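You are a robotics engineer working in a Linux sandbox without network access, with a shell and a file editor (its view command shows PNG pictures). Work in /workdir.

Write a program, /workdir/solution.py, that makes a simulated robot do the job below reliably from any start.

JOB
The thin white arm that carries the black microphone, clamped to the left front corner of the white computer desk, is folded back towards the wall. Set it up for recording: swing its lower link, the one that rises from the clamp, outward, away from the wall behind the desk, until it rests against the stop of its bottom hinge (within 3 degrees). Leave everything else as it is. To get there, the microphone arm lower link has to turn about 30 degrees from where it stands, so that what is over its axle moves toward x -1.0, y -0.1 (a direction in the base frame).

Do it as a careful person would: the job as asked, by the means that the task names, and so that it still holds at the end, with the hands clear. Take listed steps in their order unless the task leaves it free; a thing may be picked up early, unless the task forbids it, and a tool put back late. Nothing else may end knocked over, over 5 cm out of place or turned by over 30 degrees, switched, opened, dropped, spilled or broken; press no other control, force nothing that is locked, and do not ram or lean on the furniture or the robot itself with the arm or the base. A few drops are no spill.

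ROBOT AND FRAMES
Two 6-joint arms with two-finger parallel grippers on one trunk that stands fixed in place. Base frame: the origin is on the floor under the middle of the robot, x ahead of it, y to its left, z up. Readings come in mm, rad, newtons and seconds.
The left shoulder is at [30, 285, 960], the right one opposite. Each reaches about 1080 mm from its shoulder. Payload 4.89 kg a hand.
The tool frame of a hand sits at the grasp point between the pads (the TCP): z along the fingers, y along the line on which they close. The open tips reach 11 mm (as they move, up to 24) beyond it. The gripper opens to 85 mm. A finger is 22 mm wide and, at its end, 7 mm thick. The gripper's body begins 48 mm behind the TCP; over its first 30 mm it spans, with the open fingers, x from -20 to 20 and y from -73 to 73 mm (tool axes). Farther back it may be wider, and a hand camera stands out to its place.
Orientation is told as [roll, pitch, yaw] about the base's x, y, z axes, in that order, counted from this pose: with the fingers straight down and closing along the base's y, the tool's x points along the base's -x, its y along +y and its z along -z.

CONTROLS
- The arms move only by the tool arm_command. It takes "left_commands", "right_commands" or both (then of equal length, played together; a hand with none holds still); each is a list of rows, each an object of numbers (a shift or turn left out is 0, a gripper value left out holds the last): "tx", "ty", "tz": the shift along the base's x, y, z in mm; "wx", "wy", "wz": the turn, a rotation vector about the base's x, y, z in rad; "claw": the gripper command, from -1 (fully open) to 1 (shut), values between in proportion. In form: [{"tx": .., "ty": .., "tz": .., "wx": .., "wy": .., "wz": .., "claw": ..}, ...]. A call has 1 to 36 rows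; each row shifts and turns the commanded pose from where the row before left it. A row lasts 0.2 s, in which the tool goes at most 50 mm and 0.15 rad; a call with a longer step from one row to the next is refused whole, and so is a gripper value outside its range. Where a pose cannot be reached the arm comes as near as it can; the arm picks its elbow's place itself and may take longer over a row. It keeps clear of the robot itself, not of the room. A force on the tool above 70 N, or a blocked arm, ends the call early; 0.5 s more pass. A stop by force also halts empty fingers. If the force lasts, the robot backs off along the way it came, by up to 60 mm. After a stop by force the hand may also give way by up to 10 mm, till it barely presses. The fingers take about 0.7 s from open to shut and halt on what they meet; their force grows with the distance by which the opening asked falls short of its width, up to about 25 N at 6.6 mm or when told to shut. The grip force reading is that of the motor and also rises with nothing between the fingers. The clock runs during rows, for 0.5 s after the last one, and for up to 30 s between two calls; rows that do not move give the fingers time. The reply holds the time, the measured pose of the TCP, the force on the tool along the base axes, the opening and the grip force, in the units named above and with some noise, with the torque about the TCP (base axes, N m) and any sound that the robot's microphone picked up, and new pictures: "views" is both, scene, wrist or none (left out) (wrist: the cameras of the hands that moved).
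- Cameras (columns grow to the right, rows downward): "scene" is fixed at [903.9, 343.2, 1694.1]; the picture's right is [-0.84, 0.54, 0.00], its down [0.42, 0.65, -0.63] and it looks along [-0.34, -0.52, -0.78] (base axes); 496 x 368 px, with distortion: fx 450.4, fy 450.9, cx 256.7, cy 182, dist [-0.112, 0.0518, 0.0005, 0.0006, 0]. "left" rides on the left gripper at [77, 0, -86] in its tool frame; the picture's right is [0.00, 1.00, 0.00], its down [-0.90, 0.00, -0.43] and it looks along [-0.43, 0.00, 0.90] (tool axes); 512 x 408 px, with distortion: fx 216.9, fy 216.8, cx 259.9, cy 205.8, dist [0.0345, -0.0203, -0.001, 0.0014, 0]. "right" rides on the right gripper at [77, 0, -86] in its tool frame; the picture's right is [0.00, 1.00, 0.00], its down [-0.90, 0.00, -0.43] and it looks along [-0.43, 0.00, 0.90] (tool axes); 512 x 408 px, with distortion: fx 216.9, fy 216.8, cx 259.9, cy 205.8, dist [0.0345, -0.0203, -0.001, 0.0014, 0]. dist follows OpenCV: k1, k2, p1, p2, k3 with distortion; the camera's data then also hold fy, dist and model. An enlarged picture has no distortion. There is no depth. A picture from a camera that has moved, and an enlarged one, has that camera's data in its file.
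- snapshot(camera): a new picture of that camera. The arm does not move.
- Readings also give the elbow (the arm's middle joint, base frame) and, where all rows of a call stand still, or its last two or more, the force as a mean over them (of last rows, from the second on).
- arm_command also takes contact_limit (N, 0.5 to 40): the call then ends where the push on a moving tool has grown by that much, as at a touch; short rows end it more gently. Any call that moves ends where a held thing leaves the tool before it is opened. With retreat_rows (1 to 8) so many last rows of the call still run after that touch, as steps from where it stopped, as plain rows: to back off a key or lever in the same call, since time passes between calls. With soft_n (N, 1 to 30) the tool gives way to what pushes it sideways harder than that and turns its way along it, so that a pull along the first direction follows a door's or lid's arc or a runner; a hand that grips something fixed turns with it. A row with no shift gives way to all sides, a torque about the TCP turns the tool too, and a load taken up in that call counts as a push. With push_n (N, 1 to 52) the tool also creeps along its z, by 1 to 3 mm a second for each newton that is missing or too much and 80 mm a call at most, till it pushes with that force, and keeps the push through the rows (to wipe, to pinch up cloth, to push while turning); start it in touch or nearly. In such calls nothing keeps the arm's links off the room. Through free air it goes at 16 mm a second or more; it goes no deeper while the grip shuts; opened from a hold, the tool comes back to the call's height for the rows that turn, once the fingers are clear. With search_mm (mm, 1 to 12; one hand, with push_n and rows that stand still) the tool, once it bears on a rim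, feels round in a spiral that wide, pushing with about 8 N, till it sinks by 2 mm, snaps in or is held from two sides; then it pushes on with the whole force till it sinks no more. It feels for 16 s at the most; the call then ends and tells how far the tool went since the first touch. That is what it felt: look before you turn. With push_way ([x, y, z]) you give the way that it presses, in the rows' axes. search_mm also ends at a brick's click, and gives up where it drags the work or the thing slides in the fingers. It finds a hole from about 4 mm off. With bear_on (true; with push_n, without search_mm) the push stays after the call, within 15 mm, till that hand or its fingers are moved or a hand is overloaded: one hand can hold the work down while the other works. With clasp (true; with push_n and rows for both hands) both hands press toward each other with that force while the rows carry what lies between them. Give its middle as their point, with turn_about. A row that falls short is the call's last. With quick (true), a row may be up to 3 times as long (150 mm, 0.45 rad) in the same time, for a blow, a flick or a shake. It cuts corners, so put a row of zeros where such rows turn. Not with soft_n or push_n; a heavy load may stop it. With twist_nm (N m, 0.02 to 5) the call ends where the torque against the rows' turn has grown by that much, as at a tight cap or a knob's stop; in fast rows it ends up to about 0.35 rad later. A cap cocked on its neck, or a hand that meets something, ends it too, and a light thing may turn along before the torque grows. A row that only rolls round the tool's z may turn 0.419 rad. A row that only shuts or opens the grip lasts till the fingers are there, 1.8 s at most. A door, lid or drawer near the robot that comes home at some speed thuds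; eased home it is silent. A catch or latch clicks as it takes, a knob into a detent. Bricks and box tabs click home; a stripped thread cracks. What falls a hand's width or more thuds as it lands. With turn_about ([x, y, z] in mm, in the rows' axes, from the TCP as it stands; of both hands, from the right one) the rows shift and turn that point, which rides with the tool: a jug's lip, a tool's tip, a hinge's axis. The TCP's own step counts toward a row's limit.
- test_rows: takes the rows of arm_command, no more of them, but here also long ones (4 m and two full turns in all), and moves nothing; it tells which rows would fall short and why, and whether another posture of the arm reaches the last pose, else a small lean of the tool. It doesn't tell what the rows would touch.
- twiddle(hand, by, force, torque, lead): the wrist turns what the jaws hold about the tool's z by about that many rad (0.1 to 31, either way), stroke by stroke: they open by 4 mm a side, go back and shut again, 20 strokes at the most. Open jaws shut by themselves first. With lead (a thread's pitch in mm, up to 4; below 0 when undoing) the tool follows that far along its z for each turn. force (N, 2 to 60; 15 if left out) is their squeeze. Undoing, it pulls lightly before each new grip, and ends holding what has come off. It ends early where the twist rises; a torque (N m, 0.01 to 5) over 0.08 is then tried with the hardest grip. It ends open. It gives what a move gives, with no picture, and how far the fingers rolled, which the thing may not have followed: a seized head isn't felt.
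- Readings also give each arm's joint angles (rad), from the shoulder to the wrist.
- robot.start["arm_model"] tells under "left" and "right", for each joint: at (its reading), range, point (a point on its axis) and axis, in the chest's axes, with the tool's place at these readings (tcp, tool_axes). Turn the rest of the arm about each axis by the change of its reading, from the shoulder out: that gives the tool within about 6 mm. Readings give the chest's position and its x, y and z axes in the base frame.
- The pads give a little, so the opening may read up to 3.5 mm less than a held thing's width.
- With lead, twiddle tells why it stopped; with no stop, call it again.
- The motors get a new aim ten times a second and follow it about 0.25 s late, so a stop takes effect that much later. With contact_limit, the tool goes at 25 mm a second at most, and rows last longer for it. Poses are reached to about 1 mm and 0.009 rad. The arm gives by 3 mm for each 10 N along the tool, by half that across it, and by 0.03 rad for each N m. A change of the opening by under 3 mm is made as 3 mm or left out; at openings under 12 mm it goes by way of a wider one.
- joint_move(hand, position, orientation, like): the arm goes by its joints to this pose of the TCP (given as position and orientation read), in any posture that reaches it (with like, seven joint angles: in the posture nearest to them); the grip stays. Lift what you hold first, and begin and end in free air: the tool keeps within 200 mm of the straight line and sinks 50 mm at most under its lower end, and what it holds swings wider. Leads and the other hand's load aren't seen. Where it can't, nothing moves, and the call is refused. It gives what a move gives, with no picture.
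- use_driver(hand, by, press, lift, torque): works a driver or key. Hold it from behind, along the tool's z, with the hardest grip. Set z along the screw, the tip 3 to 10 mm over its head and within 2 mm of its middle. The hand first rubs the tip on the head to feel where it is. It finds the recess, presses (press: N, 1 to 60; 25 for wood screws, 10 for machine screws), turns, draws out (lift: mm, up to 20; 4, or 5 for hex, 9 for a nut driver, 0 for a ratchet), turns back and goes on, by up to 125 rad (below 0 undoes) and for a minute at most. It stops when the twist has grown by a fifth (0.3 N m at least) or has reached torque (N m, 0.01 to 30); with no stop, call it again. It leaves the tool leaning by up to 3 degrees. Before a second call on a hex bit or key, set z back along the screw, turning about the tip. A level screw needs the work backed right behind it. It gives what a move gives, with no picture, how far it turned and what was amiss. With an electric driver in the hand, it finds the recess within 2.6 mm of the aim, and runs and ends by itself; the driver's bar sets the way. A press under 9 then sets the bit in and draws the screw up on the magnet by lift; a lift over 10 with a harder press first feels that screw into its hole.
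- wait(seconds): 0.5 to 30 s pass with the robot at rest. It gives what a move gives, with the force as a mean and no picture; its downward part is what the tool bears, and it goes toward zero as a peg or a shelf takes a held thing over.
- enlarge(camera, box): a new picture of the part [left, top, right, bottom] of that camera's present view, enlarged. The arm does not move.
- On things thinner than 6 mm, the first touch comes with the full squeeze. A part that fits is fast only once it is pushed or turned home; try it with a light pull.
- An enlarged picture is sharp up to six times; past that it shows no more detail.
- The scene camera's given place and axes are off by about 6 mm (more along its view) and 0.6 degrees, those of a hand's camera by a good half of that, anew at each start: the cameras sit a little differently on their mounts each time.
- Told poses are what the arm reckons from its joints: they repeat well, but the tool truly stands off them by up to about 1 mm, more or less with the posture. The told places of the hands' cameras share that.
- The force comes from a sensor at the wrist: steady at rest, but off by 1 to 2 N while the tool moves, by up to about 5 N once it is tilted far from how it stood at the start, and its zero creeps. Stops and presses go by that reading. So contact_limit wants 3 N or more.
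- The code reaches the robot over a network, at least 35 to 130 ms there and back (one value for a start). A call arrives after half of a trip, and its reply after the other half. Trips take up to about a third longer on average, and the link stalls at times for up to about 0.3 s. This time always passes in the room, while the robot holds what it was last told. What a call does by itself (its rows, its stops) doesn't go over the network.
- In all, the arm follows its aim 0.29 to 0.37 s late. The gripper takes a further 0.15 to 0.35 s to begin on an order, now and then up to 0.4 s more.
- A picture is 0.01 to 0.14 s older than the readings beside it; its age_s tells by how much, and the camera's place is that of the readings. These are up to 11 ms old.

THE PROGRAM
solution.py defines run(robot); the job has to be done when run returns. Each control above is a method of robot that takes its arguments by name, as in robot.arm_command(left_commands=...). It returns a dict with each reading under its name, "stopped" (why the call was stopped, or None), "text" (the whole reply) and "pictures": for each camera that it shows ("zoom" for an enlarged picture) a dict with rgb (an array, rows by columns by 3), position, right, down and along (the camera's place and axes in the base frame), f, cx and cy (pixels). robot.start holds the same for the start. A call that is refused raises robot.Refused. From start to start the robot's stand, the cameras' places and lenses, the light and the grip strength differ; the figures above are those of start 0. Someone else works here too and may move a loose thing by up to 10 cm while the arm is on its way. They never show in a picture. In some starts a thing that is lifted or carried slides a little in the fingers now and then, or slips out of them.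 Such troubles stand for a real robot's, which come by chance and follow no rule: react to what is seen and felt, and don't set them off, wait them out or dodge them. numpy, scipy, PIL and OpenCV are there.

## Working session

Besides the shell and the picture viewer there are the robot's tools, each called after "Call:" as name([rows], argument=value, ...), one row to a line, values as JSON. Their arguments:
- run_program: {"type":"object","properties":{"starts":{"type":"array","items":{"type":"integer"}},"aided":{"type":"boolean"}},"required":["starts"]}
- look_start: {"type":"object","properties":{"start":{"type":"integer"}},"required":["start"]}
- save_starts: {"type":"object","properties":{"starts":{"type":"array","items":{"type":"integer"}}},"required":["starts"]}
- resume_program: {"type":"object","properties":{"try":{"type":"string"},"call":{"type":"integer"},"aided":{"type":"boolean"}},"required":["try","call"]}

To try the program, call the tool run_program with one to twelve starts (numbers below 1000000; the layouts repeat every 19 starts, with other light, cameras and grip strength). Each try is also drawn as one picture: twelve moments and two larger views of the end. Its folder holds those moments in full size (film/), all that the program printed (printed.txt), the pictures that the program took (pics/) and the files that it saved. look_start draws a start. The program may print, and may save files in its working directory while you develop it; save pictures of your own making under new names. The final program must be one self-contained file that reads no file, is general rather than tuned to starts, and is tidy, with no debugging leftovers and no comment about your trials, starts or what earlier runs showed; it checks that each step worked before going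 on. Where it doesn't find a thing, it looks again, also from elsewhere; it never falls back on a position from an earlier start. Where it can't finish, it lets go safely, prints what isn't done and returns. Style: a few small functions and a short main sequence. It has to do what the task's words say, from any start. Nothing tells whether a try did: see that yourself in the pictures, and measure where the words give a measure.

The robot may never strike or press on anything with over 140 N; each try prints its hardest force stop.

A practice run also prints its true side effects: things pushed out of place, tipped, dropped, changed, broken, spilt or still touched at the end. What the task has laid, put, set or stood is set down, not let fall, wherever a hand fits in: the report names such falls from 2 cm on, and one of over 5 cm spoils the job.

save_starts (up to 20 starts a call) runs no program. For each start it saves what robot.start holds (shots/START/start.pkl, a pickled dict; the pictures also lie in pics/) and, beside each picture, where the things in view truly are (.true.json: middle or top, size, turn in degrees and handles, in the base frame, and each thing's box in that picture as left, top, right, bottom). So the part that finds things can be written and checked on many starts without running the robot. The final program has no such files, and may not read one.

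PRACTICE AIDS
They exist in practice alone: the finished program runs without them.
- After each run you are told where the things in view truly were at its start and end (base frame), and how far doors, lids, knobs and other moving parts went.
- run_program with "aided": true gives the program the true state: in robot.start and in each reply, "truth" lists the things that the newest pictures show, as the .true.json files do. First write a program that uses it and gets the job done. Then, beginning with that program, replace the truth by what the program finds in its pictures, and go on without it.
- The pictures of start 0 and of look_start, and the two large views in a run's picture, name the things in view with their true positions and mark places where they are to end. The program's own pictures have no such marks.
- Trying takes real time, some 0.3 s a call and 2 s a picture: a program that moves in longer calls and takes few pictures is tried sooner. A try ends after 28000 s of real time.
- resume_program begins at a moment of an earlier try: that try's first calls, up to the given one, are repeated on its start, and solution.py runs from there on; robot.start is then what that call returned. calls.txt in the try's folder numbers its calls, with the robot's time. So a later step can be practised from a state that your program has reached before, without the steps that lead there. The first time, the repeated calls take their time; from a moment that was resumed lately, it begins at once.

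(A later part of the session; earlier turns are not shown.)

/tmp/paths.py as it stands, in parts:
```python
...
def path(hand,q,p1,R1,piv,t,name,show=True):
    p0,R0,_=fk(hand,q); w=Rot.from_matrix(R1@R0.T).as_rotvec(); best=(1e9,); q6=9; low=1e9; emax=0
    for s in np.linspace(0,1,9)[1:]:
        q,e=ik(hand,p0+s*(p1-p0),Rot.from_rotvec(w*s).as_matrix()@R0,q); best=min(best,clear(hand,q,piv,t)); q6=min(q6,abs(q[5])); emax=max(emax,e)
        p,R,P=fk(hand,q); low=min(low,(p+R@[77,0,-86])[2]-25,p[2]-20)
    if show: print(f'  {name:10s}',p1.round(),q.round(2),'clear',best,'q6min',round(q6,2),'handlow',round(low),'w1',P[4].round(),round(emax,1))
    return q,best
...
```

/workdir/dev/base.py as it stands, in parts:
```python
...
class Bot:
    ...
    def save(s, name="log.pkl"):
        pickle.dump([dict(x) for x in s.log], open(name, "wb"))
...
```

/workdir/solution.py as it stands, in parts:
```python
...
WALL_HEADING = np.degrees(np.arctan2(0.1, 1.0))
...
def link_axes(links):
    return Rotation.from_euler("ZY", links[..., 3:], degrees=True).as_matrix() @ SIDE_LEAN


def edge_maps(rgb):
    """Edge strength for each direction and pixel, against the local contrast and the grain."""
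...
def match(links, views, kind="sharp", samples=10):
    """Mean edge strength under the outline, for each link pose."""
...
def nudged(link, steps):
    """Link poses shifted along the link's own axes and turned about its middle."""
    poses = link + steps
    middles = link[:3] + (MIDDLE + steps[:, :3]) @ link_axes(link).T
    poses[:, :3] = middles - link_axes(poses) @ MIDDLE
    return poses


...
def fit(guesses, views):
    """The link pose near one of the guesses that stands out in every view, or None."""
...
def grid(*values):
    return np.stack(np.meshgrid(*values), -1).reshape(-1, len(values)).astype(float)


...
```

Call:
run_program(starts=[23,24,25,26,27,28,29,30,31,32,33,34])

```text
start 23: the program ran to its end; ended at 130 s after 56 calls; force stops 0; side effects: none; picture: runs/009_start23/film.png
truly, at the start (base frame, mm): microphone arm lower link middle [891.0, -5.0, 976.0], turned to 20.0 degrees (shut -10.0, open 25.0); microphone cable middle [694.0, -55.0, 1340.0]
truly, at the end (base frame, mm): microphone arm lower link middle [786.0, -13.0, 988.0], turned to -10.0 degrees (shut -10.0, open 25.0); game controller left stick middle [731.0, 152.0, 754.0], turned to 0.0 degrees (shut 0.0, open 22.0); game controller right stick middle [771.0, 83.0, 754.0], turned to 0.0 degrees (shut 0.0, open 22.0); game controller middle [734.0, 116.0, 724.0], turned -81.0 degrees; black scent bottle middle [748.0, 225.0, 744.0], turned -90.0 degrees; microphone arm swivel middle [815.0, -9.0, 788.0], turned to -0.8 degrees (shut -50.0, open 35.0); white gaming headset middle [885.0, 101.0, 783.0], turned -90.0 degrees; microphone cable middle [433.0, -69.0, 1201.0]; microphone cable to the interface middle [922.0, -43.0, 758.0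]; white power bank middle [925.0, 250.0, 707.0], turned -70.0 degrees; headset cable middle [918.0, 283.0, 705.0]; audio interface dim key middle [922.0, -107.0, 788.0], slid to -0.0 (shut 0.0, open 2.0); audio interface low cut key middle [955.0, -106.0, 796.0], slid to -0.0 (shut 0.0, open 2.0)
truly, parts that move: microphone arm lower link turns from -10 (shut) to 25 (open) degrees: 20 at the start, -10 to 20.1 on the way, -10 at the end; game controller left stick turns from 0 (shut) to 22 (open) degrees: 0 at the start, 0 to 0 on the way, 0 at the end; game controller right stick turns from 0 (shut) to 22 (open) degrees: 0 at the start, 0 to 0 on the way, 0 at the end; game controller A button slides from 0 (shut) to 1 (open) mm: -0 at the start, -0 to -0 on the way, -0 at the end; game controller link button slides from 0 (shut) to 1 (open) mm: -0 at the start, -0 to -0 on the way, -0 at the end; game controller B button slides from 0 (shut) to 1 (open) mm: -0 at the start, -0 to -0 on the way, -0 at the end; game controller C button slides from 0 (shut) to 1 (open) mm: -0 at the start, -0 to -0 on the way, -0 at the end; game controller D button slides from 0 (shut) to 1 (open) mm: -0 at the start, -0 to -0 on the way, -0 at the end
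Done: the lower link turned 30.2 degrees and rests on its stop.

start 24: the program ran to its end; ended at 130 s after 56 calls; force stops 0; side effects: none; picture: runs/009_start24/film.png
truly, at the start (base frame, mm): microphone arm lower link middle [941.0, -5.0, 976.0], turned to 20.0 degrees (shut -10.0, open 25.0); microphone cable middle [744.0, -55.0, 1340.0]
truly, at the end (base frame, mm): microphone arm lower link middle [835.0, -12.0, 988.0], turned to -10.0 degrees (shut -10.0, open 25.0); game controller left stick middle [781.0, 152.0, 754.0], turned to 0.0 degrees (shut 0.0, open 22.0); game controller right stick middle [821.0, 83.0, 754.0], turned to 0.0 degrees (shut 0.0, open 22.0); game controller middle [784.0, 116.0, 724.0], turned -81.0 degrees; black scent bottle middle [798.0, 225.0, 744.0], turned -90.0 degrees; microphone arm swivel middle [865.0, -9.0, 788.0], turned to -1.7 degrees (shut -50.0, open 35.0); white gaming headset middle [935.0, 101.0, 783.0], turned -90.0 degrees; microphone cable middle [482.0, -63.0, 1201.0]; microphone cable to the interface middle [972.0, -43.0, 758.0]; white power bank middle [975.0, 250.0, 707.0], turned -70.0 degrees; headset cable middle [968.0, 283.0, 705.0]; audio interface low cut key middle [1005.0, -106.0, 796.0], slid to -0.0 (shut 0.0, open 2.0)
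truly, parts that move: microphone arm lower link turns from -10 (shut) to 25 (open) degrees: 20 at the start, -10 to 20.1 on the way, -10 at the end; game controller left stick turns from 0 (shut) to 22 (open) degrees: 0 at the start, 0 to 0 on the way, 0 at the end; game controller right stick turns from 0 (shut) to 22 (open) degrees: 0 at the start, 0 to 0 on the way, 0 at the end; game controller A button slides from 0 (shut) to 1 (open) mm: -0 at the start, -0 to -0 on the way, -0 at the end; game controller link button slides from 0 (shut) to 1 (open) mm: -0 at the start, -0 to -0 on the way, -0 at the end; game controller B button slides from 0 (shut) to 1 (open) mm: -0 at the start, -0 to -0 on the way, -0 at the end; game controller C button slides from 0 (shut) to 1 (open) mm: -0 at the start, -0 to -0 on the way, -0 at the end; game controller D button slides from 0 (shut) to 1 (open) mm: -0 at the start, -0 to -0 on the way, -0 at the end
Done: the lower link turned 30.5 degrees and rests on its stop.

start 25: the program ran to its end; ended at 129 s after 56 calls; force stops 0; side effects: none; picture: runs/009_start25/film.png
truly, at the start (base frame, mm): microphone arm lower link middle [891.0, -55.0, 976.0], turned to 20.0 degrees (shut -10.0, open 25.0); microphone cable middle [694.0, -105.0, 1340.0]
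truly, at the end (base frame, mm): microphone arm lower link middle [786.0, -64.0, 988.0], turned to -10.0 degrees (shut -10.0, open 25.0); game controller left stick middle [731.0, 102.0, 754.0], turned to 0.0 degrees (shut 0.0, open 22.0); game controller right stick middle [771.0, 33.0, 754.0], turned to 0.0 degrees (shut 0.0, open 22.0); game controller middle [734.0, 66.0, 724.0], turned -81.0 degrees; black scent bottle middle [748.0, 175.0, 744.0], turned -90.0 degrees; microphone arm swivel middle [815.0, -59.0, 788.0], turned to 1.3 degrees (shut -50.0, open 35.0); white gaming headset middle [885.0, 52.0, 783.0], turned -90.0 degrees; microphone cable middle [435.0, -133.0, 1201.0]; microphone cable to the interface middle [922.0, -93.0, 758.0]; white power bank middle [925.0, 200.0, 707.0], turned -70.0 degrees; headset cable middle [918.0, 234.0, 705.0]; audio interface low cut key middle [955.0, -155.0, 796.0], slid to -0.0 (shut 0.0, open 2.0)
truly, parts that move: microphone arm lower link turns from -10 (shut) to 25 (open) degrees: 20 at the start, -10 to 20.1 on the way, -10 at the end; game controller left stick turns from 0 (shut) to 22 (open) degrees: 0 at the start, 0 to 0 on the way, 0 at the end; game controller right stick turns from 0 (shut) to 22 (open) degrees: 0 at the start, 0 to 0 on the way, 0 at the end; game controller A button slides from 0 (shut) to 1 (open) mm: -0 at the start, -0 to -0 on the way, -0 at the end; game controller link button slides from 0 (shut) to 1 (open) mm: -0 at the start, -0 to -0 on the way, -0 at the end; game controller B button slides from 0 (shut) to 1 (open) mm: -0 at the start, -0 to -0 on the way, -0 at the end; game controller C button slides from 0 (shut) to 1 (open) mm: -0 at the start, -0 to -0 on the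 way, -0 at the end; game controller D button slides from 0 (shut) to 1 (open) mm: -0 at the start, -0 to -0 on the way, -0 at the end
Done: the lower link turned 29.3 degrees and rests on its stop.

start 26: the program ran to its end; ended at 128 s after 56 calls; force stops 0; side effects: none; picture: runs/009_start26/film.png
truly, at the start (base frame, mm): microphone arm lower link middle [891.0, -5.0, 976.0], turned to 20.0 degrees (shut -10.0, open 25.0); microphone cable middle [694.0, -55.0, 1340.0]
truly, at the end (base frame, mm): microphone arm lower link middle [786.0, -14.0, 988.0], turned to -10.0 degrees (shut -10.0, open 25.0); game controller left stick middle [731.0, 152.0, 754.0], turned to 0.0 degrees (shut 0.0, open 22.0); game controller right stick middle [771.0, 83.0, 754.0], turned to 0.0 degrees (shut 0.0, open 22.0); game controller middle [734.0, 116.0, 724.0], turned -81.0 degrees; black scent bottle middle [748.0, 225.0, 744.0], turned -90.0 degrees; microphone arm swivel middle [815.0, -9.0, 788.0], turned to 2.5 degrees (shut -50.0, open 35.0); white gaming headset middle [885.0, 102.0, 783.0], turned -90.0 degrees; microphone cable middle [437.0, -91.0, 1201.0]; microphone cable to the interface middle [922.0, -43.0, 758.0]; white power bank middle [925.0, 250.0, 707.0], turned -70.0 degrees; headset cable middle [918.0, 284.0, 705.0]; audio interface low cut key middle [955.0, -105.0, 796.0], slid to -0.0 (shut 0.0, open 2.0)
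truly, parts that move: microphone arm lower link turns from -10 (shut) to 25 (open) degrees: 20 at the start, -10 to 20.1 on the way, -10 at the end; game controller left stick turns from 0 (shut) to 22 (open) degrees: 0 at the start, 0 to 0 on the way, 0 at the end; game controller right stick turns from 0 (shut) to 22 (open) degrees: 0 at the start, 0 to 0 on the way, 0 at the end; game controller A button slides from 0 (shut) to 1 (open) mm: -0 at the start, -0 to -0 on the way, -0 at the end; game controller link button slides from 0 (shut) to 1 (open) mm: -0 at the start, -0 to -0 on the way, -0 at the end; game controller B button slides from 0 (shut) to 1 (open) mm: -0 at the start, -0 to -0 on the way, -0 at the end; game controller C button slides from 0 (shut) to 1 (open) mm: -0 at the start, -0 to -0 on the way, -0 at the end; game controller D button slides from 0 (shut) to 1 (open) mm: -0 at the start, -0 to -0 on the way, -0 at the end
Done: the lower link turned 29.4 degrees and rests on its stop.

start 27: the program ran to its end; ended at 129 s after 56 calls; force stops 0; side effects: none; picture: runs/009_start27/film.png
truly, at the start (base frame, mm): microphone arm lower link middle [941.0, -5.0, 976.0], turned to 20.0 degrees (shut -10.0, open 25.0); microphone cable middle [744.0, -55.0, 1340.0]
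truly, at the end (base frame, mm): microphone arm lower link middle [836.0, -15.0, 988.0], turned to -10.0 degrees (shut -10.0, open 25.0); game controller left stick middle [781.0, 152.0, 754.0], turned to 0.0 degrees (shut 0.0, open 22.0); game controller right stick middle [821.0, 83.0, 754.0], turned to 0.0 degrees (shut 0.0, open 22.0); game controller middle [784.0, 116.0, 724.0], turned -81.0 degrees; black scent bottle middle [798.0, 225.0, 744.0], turned -90.0 degrees; microphone arm swivel middle [865.0, -9.0, 788.0], turned to 2.4 degrees (shut -50.0, open 35.0); white gaming headset middle [935.0, 101.0, 783.0], turned -90.0 degrees; microphone cable middle [487.0, -90.0, 1201.0]; white power bank middle [975.0, 250.0, 707.0], turned -70.0 degrees; microphone cable to the interface middle [972.0, -43.0, 758.0]; headset cable middle [968.0, 283.0, 705.0]; audio interface low cut key middle [1005.0, -106.0, 796.0], slid to -0.0 (shut 0.0, open 2.0)
truly, parts that move: microphone arm lower link turns from -10 (shut) to 25 (open) degrees: 20 at the start, -10 to 20.1 on the way, -10 at the end; game controller left stick turns from 0 (shut) to 22 (open) degrees: 0 at the start, 0 to 0 on the way, 0 at the end; game controller right stick turns from 0 (shut) to 22 (open) degrees: 0 at the start, 0 to 0 on the way, 0 at the end; game controller A button slides from 0 (shut) to 1 (open) mm: -0 at the start, -0 to -0 on the way, -0 at the end; game controller link button slides from 0 (shut) to 1 (open) mm: -0 at the start, -0 to -0 on the way, -0 at the end; game controller B button slides from 0 (shut) to 1 (open) mm: -0 at the start, -0 to -0 on the way, -0 at the end; game controller C button slides from 0 (shut) to 1 (open) mm: -0 at the start, -0 to -0 on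 the way, -0 at the end; game controller D button slides from 0 (shut) to 1 (open) mm: -0 at the start, -0 to -0 on the way, -0 at the end
Done: the lower link turned 30.1 degrees and rests on its stop.

start 28: the program ran to its end; ended at 129 s after 56 calls; force stops 0; side effects: none; picture: runs/009_start28/film.png
truly, at the start (base frame, mm): microphone arm lower link middle [891.0, -55.0, 976.0], turned to 20.0 degrees (shut -10.0, open 25.0); microphone cable middle [694.0, -105.0, 1340.0]
truly, at the end (base frame, mm): microphone arm lower link middle [786.0, -63.0, 988.0], turned to -10.0 degrees (shut -10.0, open 25.0); game controller left stick middle [731.0, 102.0, 754.0], turned to 0.0 degrees (shut 0.0, open 22.0); game controller right stick middle [771.0, 33.0, 754.0], turned to 0.0 degrees (shut 0.0, open 22.0); game controller middle [734.0, 66.0, 724.0], turned -81.0 degrees; black scent bottle middle [748.0, 175.0, 744.0], turned -90.0 degrees; microphone arm swivel middle [815.0, -59.0, 788.0], turned to -0.7 degrees (shut -50.0, open 35.0); white gaming headset middle [885.0, 52.0, 783.0], turned -90.0 degrees; microphone cable middle [433.0, -120.0, 1201.0]; microphone cable to the interface middle [922.0, -93.0, 758.0]; white power bank middle [925.0, 200.0, 707.0], turned -70.0 degrees; headset cable middle [918.0, 234.0, 705.0]; audio interface dim key middle [922.0, -157.0, 788.0], slid to -0.0 (shut 0.0, open 2.0); audio interface low cut key middle [955.0, -155.0, 796.0], slid to -0.0 (shut 0.0, open 2.0)
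truly, parts that move: microphone arm lower link turns from -10 (shut) to 25 (open) degrees: 20 at the start, -10 to 20.1 on the way, -10 at the end; game controller left stick turns from 0 (shut) to 22 (open) degrees: 0 at the start, 0 to 0 on the way, 0 at the end; game controller right stick turns from 0 (shut) to 22 (open) degrees: 0 at the start, 0 to 0 on the way, 0 at the end; game controller A button slides from 0 (shut) to 1 (open) mm: -0 at the start, -0 to -0 on the way, -0 at the end; game controller link button slides from 0 (shut) to 1 (open) mm: -0 at the start, -0 to -0 on the way, -0 at the end; game controller B button slides from 0 (shut) to 1 (open) mm: -0 at the start, -0 to -0 on the way, -0 at the end; game controller C button slides from 0 (shut) to 1 (open) mm: -0 at the start, -0 to -0 on the way, -0 at the end; game controller D button slides from 0 (shut) to 1 (open) mm: -0 at the start, -0 to -0 on the way, -0 at the end
Done: the lower link turned 30.6 degrees and rests on its stop.

start 29: the program ran to its end; ended at 131 s after 56 calls; force stops 0; side effects: none; picture: runs/009_start29/film.png
truly, at the start (base frame, mm): microphone arm lower link middle [891.0, -5.0, 976.0], turned to 20.0 degrees (shut -10.0, open 25.0); microphone cable middle [694.0, -55.0, 1340.0]
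truly, at the end (base frame, mm): microphone arm lower link middle [786.0, -13.0, 988.0], turned to -10.0 degrees (shut -10.0, open 25.0); game controller left stick middle [731.0, 152.0, 754.0], turned to 0.0 degrees (shut 0.0, open 22.0); game controller link button middle [762.0, 120.0, 747.0], slid to -0.0 (shut 0.0, open 1.0); game controller right stick middle [771.0, 83.0, 754.0], turned to 0.0 degrees (shut 0.0, open 22.0); game controller middle [734.0, 116.0, 724.0], turned -81.0 degrees; black scent bottle middle [748.0, 225.0, 744.0], turned -90.0 degrees; microphone arm swivel middle [815.0, -9.0, 788.0], turned to -1.2 degrees (shut -50.0, open 35.0); white gaming headset middle [885.0, 101.0, 783.0], turned -90.0 degrees; microphone cable middle [432.0, -66.0, 1201.0]; microphone cable to the interface middle [922.0, -43.0, 758.0]; white power bank middle [925.0, 250.0, 707.0], turned -70.0 degrees; headset cable middle [918.0, 283.0, 705.0]; audio interface dim key middle [922.0, -107.0, 788.0], slid to -0.0 (shut 0.0, open 2.0); audio interface low cut key middle [955.0, -106.0, 796.0], slid to -0.0 (shut 0.0, open 2.0)
truly, parts that move: microphone arm lower link turns from -10 (shut) to 25 (open) degrees: 20 at the start, -10 to 20.1 on the way, -10 at the end; game controller left stick turns from 0 (shut) to 22 (open) degrees: 0 at the start, 0 to 0 on the way, 0 at the end; game controller link button slides from 0 (shut) to 1 (open) mm: -0 at the start, -0 to -0 on the way, -0 at the end; game controller right stick turns from 0 (shut) to 22 (open) degrees: 0 at the start, 0 to 0 on the way, 0 at the end; game controller A button slides from 0 (shut) to 1 (open) mm: -0 at the start, -0 to -0 on the way, -0 at the end; game controller B button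 slides from 0 (shut) to 1 (open) mm: -0 at the start, -0 to -0 on the way, -0 at the end; game controller C button slides from 0 (shut) to 1 (open) mm: -0 at the start, -0 to -0 on the way, -0 at the end; game controller D button slides from 0 (shut) to 1 (open) mm: -0 at the start, -0 to -0 on the way, -0 at the end
Done: the lower link turned 30.7 degrees and rests on its stop.

start 30: the program ran to its end; ended at 128 s after 53 calls; force stops 0; side effects: none; picture: runs/009_start30/film.png
truly, at the start (base frame, mm): microphone arm lower link middle [941.0, -5.0, 976.0], turned to 20.0 degrees (shut -10.0, open 25.0); microphone cable middle [744.0, -55.0, 1340.0]
truly, at the end (base frame, mm): microphone arm lower link middle [836.0, -13.0, 988.0], turned to -10.0 degrees (shut -10.0, open 25.0); game controller left stick middle [781.0, 152.0, 754.0], turned to 0.0 degrees (shut 0.0, open 22.0); game controller right stick middle [821.0, 83.0, 754.0], turned to 0.0 degrees (shut 0.0, open 22.0); game controller middle [784.0, 116.0, 724.0], turned -81.0 degrees; black scent bottle middle [798.0, 225.0, 744.0], turned -90.0 degrees; microphone arm swivel middle [865.0, -9.0, 788.0], turned to -0.4 degrees (shut -50.0, open 35.0); white gaming headset middle [935.0, 102.0, 783.0], turned -90.0 degrees; microphone cable middle [483.0, -72.0, 1201.0]; microphone cable to the interface middle [972.0, -43.0, 758.0]; white power bank middle [975.0, 250.0, 707.0], turned -70.0 degrees; headset cable middle [968.0, 284.0, 705.0]; audio interface low cut key middle [1005.0, -105.0, 796.0], slid to -0.0 (shut 0.0, open 2.0)
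truly, parts that move: microphone arm lower link turns from -10 (shut) to 25 (open) degrees: 20 at the start, -10 to 20.1 on the way, -10 at the end; game controller left stick turns from 0 (shut) to 22 (open) degrees: 0 at the start, 0 to 0 on the way, 0 at the end; game controller right stick turns from 0 (shut) to 22 (open) degrees: 0 at the start, 0 to 0 on the way, 0 at the end; game controller A button slides from 0 (shut) to 1 (open) mm: -0 at the start, -0 to -0 on the way, -0 at the end; game controller link button slides from 0 (shut) to 1 (open) mm: -0 at the start, -0 to -0 on the way, -0 at the end; game controller B button slides from 0 (shut) to 1 (open) mm: -0 at the start, -0 to -0 on the way, -0 at the end; game controller C button slides from 0 (shut) to 1 (open) mm: -0 at the start, -0 to -0 on the way, -0 at the end; game controller D button slides from 0 (shut) to 1 (open) mm: -0 at the start, -0 to -0 on the way, -0 at the end
Done: the lower link turned 29.9 degrees and rests on its stop.

start 31: the program ran to its end; ended at 134 s after 56 calls; force stops 0; side effects: none; picture: runs/009_start31/film.png
truly, at the start (base frame, mm): microphone arm lower link middle [891.0, -55.0, 976.0], turned to 20.0 degrees (shut -10.0, open 25.0); microphone cable middle [694.0, -105.0, 1340.0]
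truly, at the end (base frame, mm): microphone arm lower link middle [786.0, -64.0, 988.0], turned to -10.0 degrees (shut -10.0, open 25.0); game controller left stick middle [731.0, 102.0, 754.0], turned to 0.0 degrees (shut 0.0, open 22.0); game controller right stick middle [771.0, 33.0, 754.0], turned to 0.0 degrees (shut 0.0, open 22.0); game controller middle [734.0, 66.0, 724.0], turned -81.0 degrees; black scent bottle middle [748.0, 175.0, 744.0], turned -90.0 degrees; microphone arm swivel middle [815.0, -59.0, 788.0], turned to 0.7 degrees (shut -50.0, open 35.0); white gaming headset middle [885.0, 51.0, 783.0], turned -90.0 degrees; microphone cable middle [434.0, -129.0, 1201.0]; microphone cable to the interface middle [922.0, -93.0, 758.0]; white power bank middle [925.0, 200.0, 707.0], turned -70.0 degrees; headset cable middle [918.0, 233.0, 705.0]; audio interface low cut key middle [955.0, -156.0, 796.0], slid to -0.0 (shut 0.0, open 2.0)
truly, parts that move: microphone arm lower link turns from -10 (shut) to 25 (open) degrees: 20 at the start, -10 to 20 on the way, -10 at the end; game controller left stick turns from 0 (shut) to 22 (open) degrees: 0 at the start, 0 to 0 on the way, 0 at the end; game controller right stick turns from 0 (shut) to 22 (open) degrees: 0 at the start, 0 to 0 on the way, 0 at the end; game controller A button slides from 0 (shut) to 1 (open) mm: -0 at the start, -0 to -0 on the way, -0 at the end; game controller link button slides from 0 (shut) to 1 (open) mm: -0 at the start, -0 to -0 on the way, -0 at the end; game controller B button slides from 0 (shut) to 1 (open) mm: -0 at the start, -0 to -0 on the way, -0 at the end; game controller C button slides from 0 (shut) to 1 (open) mm: -0 at the start, -0 to -0 on the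 way, -0 at the end; game controller D button slides from 0 (shut) to 1 (open) mm: -0 at the start, -0 to -0 on the way, -0 at the end
Done: the lower link turned 29.8 degrees and rests on its stop.

start 32: the program ran to its end; ended at 129 s after 56 calls; force stops 0; side effects: none; picture: runs/009_start32/film.png
truly, at the start (base frame, mm): microphone arm lower link middle [891.0, -5.0, 976.0], turned to 20.0 degrees (shut -10.0, open 25.0); microphone cable middle [694.0, -55.0, 1340.0]
truly, at the end (base frame, mm): microphone arm lower link middle [786.0, -13.0, 988.0], turned to -10.0 degrees (shut -10.0, open 25.0); game controller left stick middle [731.0, 152.0, 754.0], turned to 0.0 degrees (shut 0.0, open 22.0); game controller link button middle [762.0, 120.0, 747.0], slid to -0.0 (shut 0.0, open 1.0); game controller right stick middle [771.0, 83.0, 754.0], turned to 0.0 degrees (shut 0.0, open 22.0); game controller middle [734.0, 116.0, 724.0], turned -81.0 degrees; black scent bottle middle [748.0, 225.0, 744.0], turned -90.0 degrees; microphone arm swivel middle [815.0, -9.0, 788.0], turned to -0.1 degrees (shut -50.0, open 35.0); white gaming headset middle [885.0, 101.0, 783.0], turned -90.0 degrees; microphone cable middle [433.0, -73.0, 1201.0]; microphone cable to the interface middle [922.0, -43.0, 758.0]; white power bank middle [925.0, 250.0, 707.0], turned -70.0 degrees; headset cable middle [918.0, 283.0, 705.0]; audio interface low cut key middle [955.0, -106.0, 796.0], slid to -0.0 (shut 0.0, open 2.0)
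truly, parts that move: microphone arm lower link turns from -10 (shut) to 25 (open) degrees: 20 at the start, -10 to 20.1 on the way, -10 at the end; game controller left stick turns from 0 (shut) to 22 (open) degrees: 0 at the start, 0 to 0 on the way, 0 at the end; game controller link button slides from 0 (shut) to 1 (open) mm: -0 at the start, -0 to -0 on the way, -0 at the end; game controller right stick turns from 0 (shut) to 22 (open) degrees: 0 at the start, 0 to 0 on the way, 0 at the end; game controller A button slides from 0 (shut) to 1 (open) mm: -0 at the start, -0 to -0 on the way, -0 at the end; game controller B button slides from 0 (shut) to 1 (open) mm: -0 at the start, -0 to -0 on the way, -0 at the end; game controller C button slides from 0 (shut) to 1 (open) mm: -0 at the start, -0 to -0 on the way, -0 at the end; game controller D button slides from 0 (shut) to 1 (open) mm: -0 at the start, -0 to -0 on the way, -0 at the end
Done: the lower link turned 29.6 degrees and rests on its stop.

start 33: the program ran to its end; ended at 131 s after 56 calls; force stops 0; side effects: none; picture: runs/009_start33/film.png
truly, at the start (base frame, mm): microphone arm lower link middle [941.0, -5.0, 976.0], turned to 20.0 degrees (shut -10.0, open 25.0); microphone cable middle [744.0, -55.0, 1340.0]
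truly, at the end (base frame, mm): microphone arm lower link middle [836.0, -14.0, 988.0], turned to -10.0 degrees (shut -10.0, open 25.0); game controller left stick middle [781.0, 152.0, 754.0], turned to 0.0 degrees (shut 0.0, open 22.0); game controller right stick middle [821.0, 83.0, 754.0], turned to 0.0 degrees (shut 0.0, open 22.0); game controller middle [784.0, 116.0, 724.0], turned -81.0 degrees; black scent bottle middle [798.0, 225.0, 744.0], turned -90.0 degrees; microphone arm swivel middle [865.0, -9.0, 788.0], turned to 1.5 degrees (shut -50.0, open 35.0); white gaming headset middle [935.0, 101.0, 783.0], turned -90.0 degrees; microphone cable middle [485.0, -84.0, 1201.0]; white power bank middle [975.0, 250.0, 707.0], turned -70.0 degrees; microphone cable to the interface middle [972.0, -43.0, 758.0]; headset cable middle [968.0, 283.0, 705.0]; audio interface low cut key middle [1005.0, -106.0, 796.0], slid to -0.0 (shut 0.0, open 2.0)
truly, parts that move: microphone arm lower link turns from -10 (shut) to 25 (open) degrees: 20 at the start, -10 to 20.1 on the way, -10 at the end; game controller left stick turns from 0 (shut) to 22 (open) degrees: 0 at the start, 0 to 0 on the way, 0 at the end; game controller right stick turns from 0 (shut) to 22 (open) degrees: 0 at the start, 0 to 0 on the way, 0 at the end; game controller A button slides from 0 (shut) to 1 (open) mm: -0 at the start, -0 to -0 on the way, -0 at the end; game controller link button slides from 0 (shut) to 1 (open) mm: -0 at the start, -0 to -0 on the way, -0 at the end; game controller B button slides from 0 (shut) to 1 (open) mm: -0 at the start, -0 to -0 on the way, -0 at the end; game controller C button slides from 0 (shut) to 1 (open) mm: -0 at the start, -0 to -0 on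 the way, -0 at the end; game controller D button slides from 0 (shut) to 1 (open) mm: -0 at the start, -0 to -0 on the way, -0 at the end
Done: the lower link turned 29.9 degrees and rests on its stop.

start 34: the program ran to its end; ended at 130 s after 56 calls; force stops 0; side effects: none; picture: runs/009_start34/film.png
truly, at the start (base frame, mm): microphone arm lower link middle [891.0, -55.0, 976.0], turned to 20.0 degrees (shut -10.0, open 25.0); microphone cable middle [694.0, -105.0, 1340.0]; headphone plug middle [884.0, -276.0, 765.0], turned -88.0 degrees
truly, at the end (base frame, mm): microphone arm lower link middle [786.0, -64.0, 988.0], turned to -10.0 degrees (shut -10.0, open 25.0); game controller left stick middle [731.0, 102.0, 754.0], turned to 0.0 degrees (shut 0.0, open 22.0); game controller link button middle [762.0, 70.0, 747.0], slid to -0.0 (shut 0.0, open 1.0); game controller right stick middle [771.0, 33.0, 754.0], turned to 0.0 degrees (shut 0.0, open 22.0); game controller middle [734.0, 66.0, 724.0], turned -81.0 degrees; black scent bottle middle [748.0, 175.0, 744.0], turned -90.0 degrees; microphone arm swivel middle [815.0, -59.0, 788.0], turned to 0.6 degrees (shut -50.0, open 35.0); white gaming headset middle [885.0, 51.0, 783.0], turned -90.0 degrees; microphone cable middle [434.0, -129.0, 1201.0]; microphone cable to the interface middle [922.0, -93.0, 758.0]; white power bank middle [925.0, 200.0, 707.0], turned -70.0 degrees; headset cable middle [918.0, 233.0, 705.0]; audio interface low cut key middle [955.0, -156.0, 796.0], slid to -0.0 (shut 0.0, open 2.0)
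truly, parts that move: microphone arm lower link turns from -10 (shut) to 25 (open) degrees: 20 at the start, -10 to 20.1 on the way, -10 at the end; game controller left stick turns from 0 (shut) to 22 (open) degrees: 0 at the start, 0 to 0 on the way, 0 at the end; game controller link button slides from 0 (shut) to 1 (open) mm: -0 at the start, -0 to -0 on the way, -0 at the end; game controller right stick turns from 0 (shut) to 22 (open) degrees: 0 at the start, 0 to 0 on the way, 0 at the end; game controller A button slides from 0 (shut) to 1 (open) mm: -0 at the start, -0 to -0 on the way, -0 at the end; game controller B button slides from 0 (shut) to 1 (open) mm: -0 at the start, -0 to -0 on the way, -0 at the end; game controller C button slides from 0 (shut) to 1 (open) mm: -0 at the start, -0 to -0 on the way, -0 at the end; game controller D button slides from 0 (shut) to 1 (open) mm: -0 at the start, -0 to -0 on the way, -0 at the end
Done: the lower link turned 29.5 degrees and rests on its stop.
```

```bash
cd /workdir && cat runs/009_start23/pics/003_zoom.json; echo; cat /tmp/paths.py; nproc
```

```text
{"position": [442.0, -546.9, 1059.1], "right": [-0.7431, 0.6692, -0.0004], "down": [0.1902, 0.2118, 0.9586], "along": [0.6416, 0.7123, -0.2846], "f": 358.4, "cx": 262.9, "cy": 197.6, "age_s": 0.048}
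import sys; sys.path.insert(0,'/workdir/dev'); sys.path.insert(0,'/workdir')
from kin import *
import solution as S_
np.set_printoptions(suppress=True,precision=2,linewidth=200)
def path(hand,q,p1,R1,piv,t,name,show=True):
    p0,R0,_=fk(hand,q); w=Rot.from_matrix(R1@R0.T).as_rotvec(); best=(1e9,); q6=9; low=1e9; emax=0
    for s in np.linspace(0,1,9)[1:]:
        q,e=ik(hand,p0+s*(p1-p0),Rot.from_rotvec(w*s).as_matrix()@R0,q); best=min(best,clear(hand,q,piv,t)); q6=min(q6,abs(q[5])); emax=max(emax,e)
        p,R,P=fk(hand,q); low=min(low,(p+R@[77,0,-86])[2]-25,p[2]-20)
    if show: print(f'  {name:10s}',p1.round(),q.round(2),'clear',best,'q6min',round(q6,2),'handlow',round(low),'w1',P[4].round(),round(emax,1))
    return q,best
def view(link,h,p):
    A=S_.link_axes(link); R=A@S_.aimed(h,p); return link[:3]+A@S_.MIDDLE-S_.CLOSE_RANGE*R@S_.CAMERA_AXIS-R@S_.CAMERA_PLACE,R
for s in (0,2):
    d=pickle.load(open(f'/workdir/shots/{s}/start.pkl','rb')); piv=np.array([[815,-59,785],[815,-9,785],[865,-9,785]][s],float); print(s)
    Q={h:np.array(d[h+'_joint angles']) for h in('left','right')}
    for h,p,a,b in S_.LOOKOUTS[0]: Q[h],_=path(h,Q[h],np.array(p,float),S_.aimed(a,b),piv,20,'look '+h)
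    q=Q['left']
    for t in (20,-10):
        link=np.r_[piv,4.57,t-1]; A=S_.link_axes(link); R=A@S_.aimed(0,0); g=piv+A@S_.GRIP
        if t==-10:
            q,_=ik('left',g,R,q); q,_=path('left',q,g-130*R[:,2],R,piv,t,'back')
        for h,p in S_.CLOSE_VIEWS: q,_=path('left',q,*view(link,h,p),piv,t,f'view{h} {t}')
        qs=q
        q,_=path('left',q,g-130*R[:,2],R,piv,t,'standoff'); q,_=path('left',q,g,R,piv,t,'grip')
    Q['left']=qs
    if s==0:
      for L in S_.LOOKOUTS:
        for h,p,a,b in L: Q[h],_=path(h,Q[h],np.array(p,float),S_.aimed(a,b),piv,-10,'relook '+h)
      path('left',Q['left'],*view(link,0,-20),piv,-10,'view0')
r=[]
for s in range(19):
    d=pickle.load(open(f'/workdir/shots/{s}/start.pkl','rb')); piv=np.array([[815,-59,785],[815,-9,785],[865,-9,785]][s%3 if s<18 else 2],float)
    r.append([path(h,np.array(d[h+'_joint angles']),np.array(p,float),S_.aimed(a,b),piv,20,'',False)[1][0] for h,p,a,b in S_.LOOKOUTS[0][:2]])
print(r)
2
```

```bash
cd /workdir && python - <<'E'
from PIL import Image
import glob
rows=[]
W,H=0,0
fs=[sorted(glob.glob(f'runs/009_start{s}/pics/*_zoom.png')) for s in (23,25,27,30,31,34)]
im=Image.open(fs[0][0]); print(im.size)
w,h=200,160
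S=Image.new('RGB',(w*9,h*len(fs)))
for r,F in enumerate(fs):
    for c,f in enumerate(F[:9]): S.paste(Image.open(f).resize((w,h),Image.LANCZOS),(c*w,r*h))
S.save('/tmp/sheet.png')
E
```

```text
(512, 410)
```

View /tmp/sheet.png

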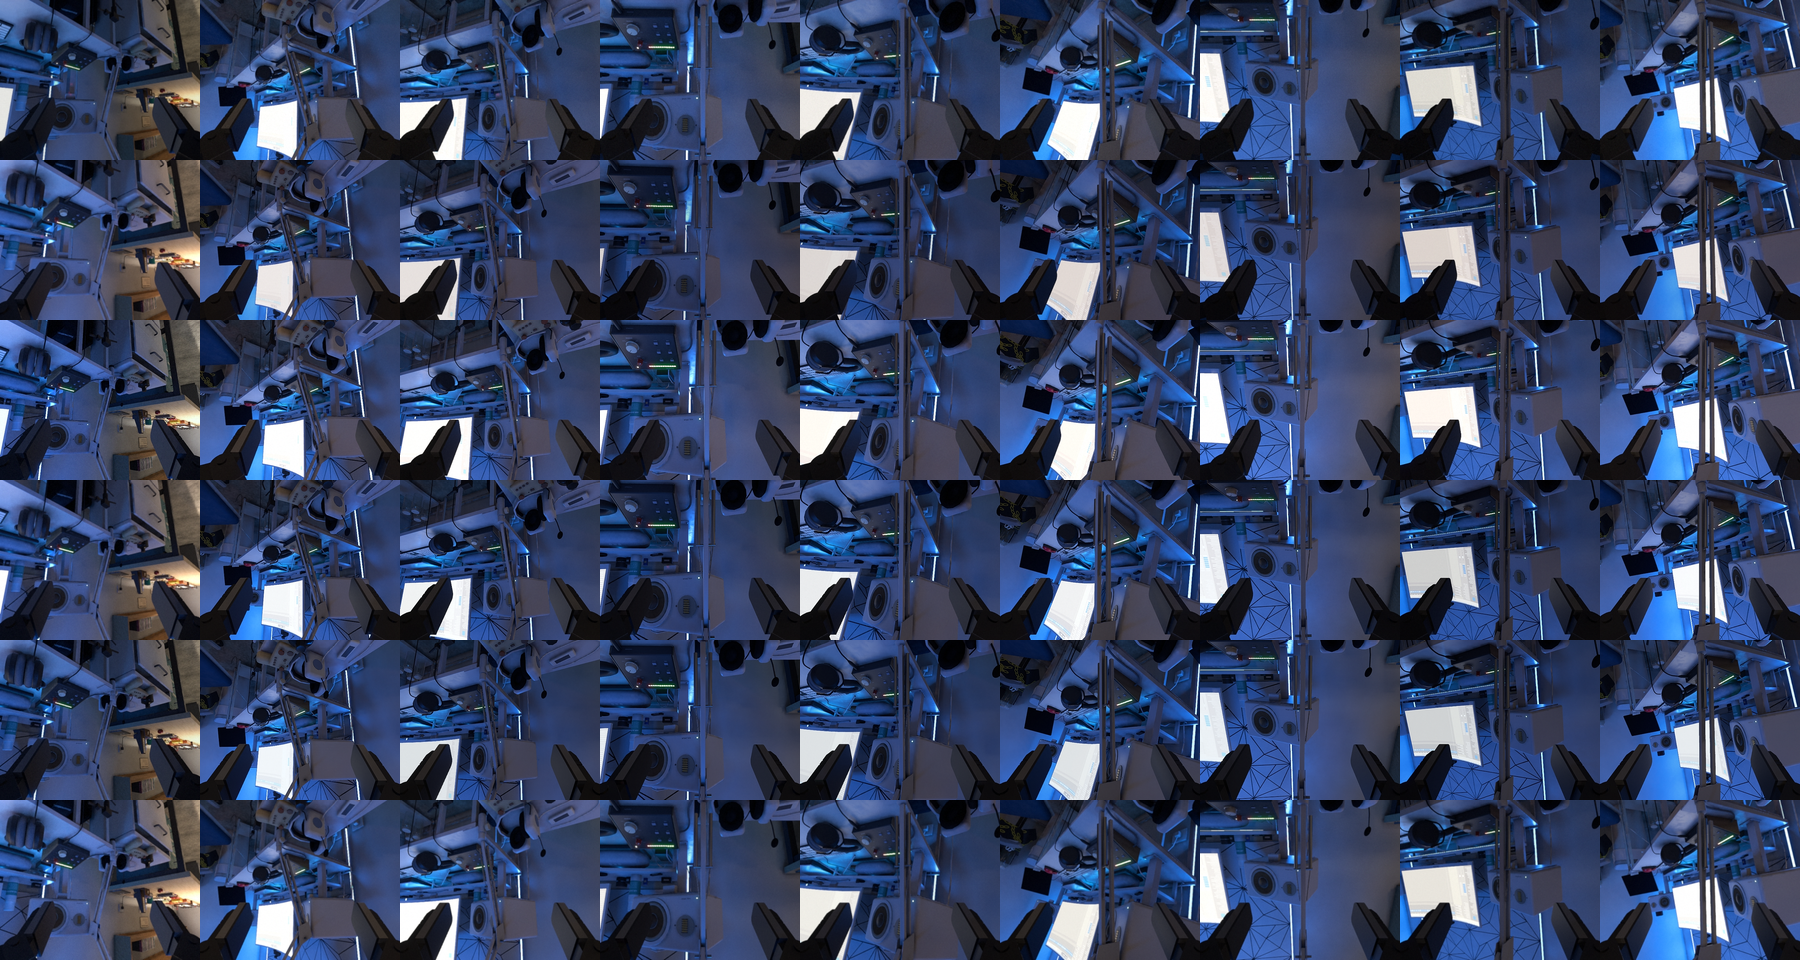

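```bash
cd /workdir && cat > /tmp/ev4.py <<'E'
import sys; sys.path.insert(0,'/workdir')
import json, glob, time
from PIL import Image
import solution as S
from solution import *
np.set_printoptions(suppress=True,precision=2,linewidth=220)
rng=np.random.default_rng(0)
def load(f):
    v={k:(np.array(x) if isinstance(x,list) else x) for k,x in json.load(open(f[:-4]+'.json')).items()}
    v['rgb']=np.array(Image.open(f).convert('RGB')); v['sharp']=edge_maps(v['rgb']); v['blurred']=np.array([cv2.GaussianBlur(m,(0,0),2.5) for m in v['sharp']]); return v
def mid(l,z=170): return l[...,:3]+link_axes(l)@[0,0,z]
S.MIN_CLARITY=0
def clar(l,V):
    n=nudged(l,rng.normal(size=(300,5))*[30,30,30,0,0])
    return np.array([match(l[None],[v])[0]/match(n,[v]).mean() for v in V])
G=grid(np.arange(650, 1001, 8), np.arange(-260, 201, 8), [780],[WALL_HEADING], np.arange(-15, 36, 2))
near=np.arange(-20,21,5); g=grid(near,near,[0],[0],np.arange(-12,12.1,1.5))
for d in sorted(glob.glob(sys.argv[1]))[int(sys.argv[2])::2]:
    s=int(d.split('start')[1]); k=s%19; piv=np.array([[815,-59,785],[815,-9,785],[865,-9,785]][k%3 if k<18 else 2],float)
    true=np.r_[piv+[1.8,0,0],4.57,18.95]; end=true-[0,0,0,0,30]
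    V=[load(f) for f in sorted(glob.glob(d+'/pics/*_zoom.png'))]
    l0=fit(G,V[:3]); l1=fit(l0+g,V[3:6]); l2=fit(l1-[0,0,0,0,30.5]+g,V[6:9])
    print(s,'far',np.linalg.norm(mid(l0)-mid(true)).round(),clar(l0,V[:3]),'near',link_axes(true).T@(mid(l1,275)-mid(true,275)),(l1-true)[3:],clar(l1,V[3:6]),'end',(l2-end),clar(l2,V[6:9]),flush=True)
E
(OMP_NUM_THREADS=1 python /tmp/ev4.py 'runs/00[89]_*' 0 > /tmp/e0.txt & OMP_NUM_THREADS=1 python /tmp/ev4.py 'runs/00[89]_*' 1 > /tmp/e1.txt; wait); cat /tmp/e0.txt /tmp/e1.txt
```

```text
0 far 4.0 [1.87 1.77 1.94] near [ 2.56  0.99 -1.66] [-0.25  0.12] [3.13 2.24 2.25] end [ 1.94  2.16 -0.3   1.61 -0.04] [2.5  2.47 2.66]
2 far 11.0 [1.76 1.99 1.93] near [ 0.09 -1.78  4.64] [ 0.19 -0.51] [3.21 2.22 2.18] end [-2.11 -1.17  3.   -0.33  0.28] [3.26 2.38 2.46]
24 far 10.0 [1.8  1.72 1.91] near [-1.94 -6.34  2.56] [-0.2  -0.02] [2.88 1.96 1.97] end [-1.21 -5.25  3.73 -2.28 -0.65] [2.64 1.94 2.2 ]
26 far 21.0 [1.77 1.62 1.88] near [ 0.54  2.43 -2.58] [0.97 0.18] [2.93 2.26 2.28] end [-2.51  1.72 -1.09  2.84  0.89] [2.62 2.32 2.23]
28 far 2.0 [2.18 1.6  1.83] near [-0.03 -3.31 -4.61] [-1.2   0.14] [2.89 2.05 2.  ] end [ 1.26 -1.43 -2.71 -1.33 -0.6 ] [2.84 2.36 2.13]
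30 far 16.0 [1.85 1.85 1.89] near [-1.21 -1.65 -4.46] [-0.14  0.02] [3.34 2.44 2.26] end [-0.96 -0.99 -5.25  0.02 -0.05] [2.97 2.37 2.55]
32 far 1.0 [2.11 1.85 2.  ] near [ 1.15 -1.8  -1.88] [0.01 0.12] [3.33 2.43 2.19] end [-1.66 -0.14 -0.39  1.64  0.61] [2.55 2.47 2.48]
34 far 5.0 [1.81 1.78 1.79] near [ 0.42 -1.73  0.09] [-0.02 -0.06] [2.91 2.26 2.12] end [-1.64 -1.12  1.15  0.93  0.46] [2.62 2.3  2.05]
1 far 8.0 [1.71 1.88 1.94] near [3.19 1.92 2.88] [ 0.41 -0.02] [3.1  2.4  2.08] end [-0.97  2.96  1.99  3.24  0.83] [2.71 2.55 2.46]
23 far 4.0 [1.74 1.82 1.93] near [-1.59 -3.85 -0.06] [-0.57 -0.2 ] [3.01 1.94 2.23] end [-2.07 -2.47  0.64  0.05  0.09] [2.83 2.35 2.27]
25 far 2.0 [1.66 1.88 2.02] near [-0.49 -0.23 -0.37] [ 0.07 -0.57] [2.98 2.18 2.2 ] end [-0.73 -0.03  0.32  0.78  0.1 ] [2.69 2.49 2.32]
27 far 18.0 [2.05 1.84 1.89] near [ 2.55  3.64 -3.17] [-0.29  0.16] [2.83 2.33 2.39] end [ 2.19  3.71 -1.21  1.13 -0.03] [2.36 2.37 2.59]
29 far 6.0 [1.82 1.87 2.01] near [-3.39 -5.56  1.42] [-0.59  0.18] [3.14 2.38 2.33] end [-0.91 -5.    0.32 -1.8  -0.51] [3.05 2.28 2.44]
31 far 7.0 [1.79 1.86 2.05] near [ 0.74 -0.66  2.27] [-0.67 -0.2 ] [3.39 2.32 2.31] end [ 0.35  0.44  0.89  0.64 -0.07] [2.8  2.49 2.4 ]
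33 far 8.0 [2.15 1.8  1.79] near [ 2.6   2.66 -4.81] [-0.18 -0.  ] [3.23 2.17 2.43] end [ 2.69  2.83 -2.82  0.52  0.05] [2.52 2.38 2.37]
```

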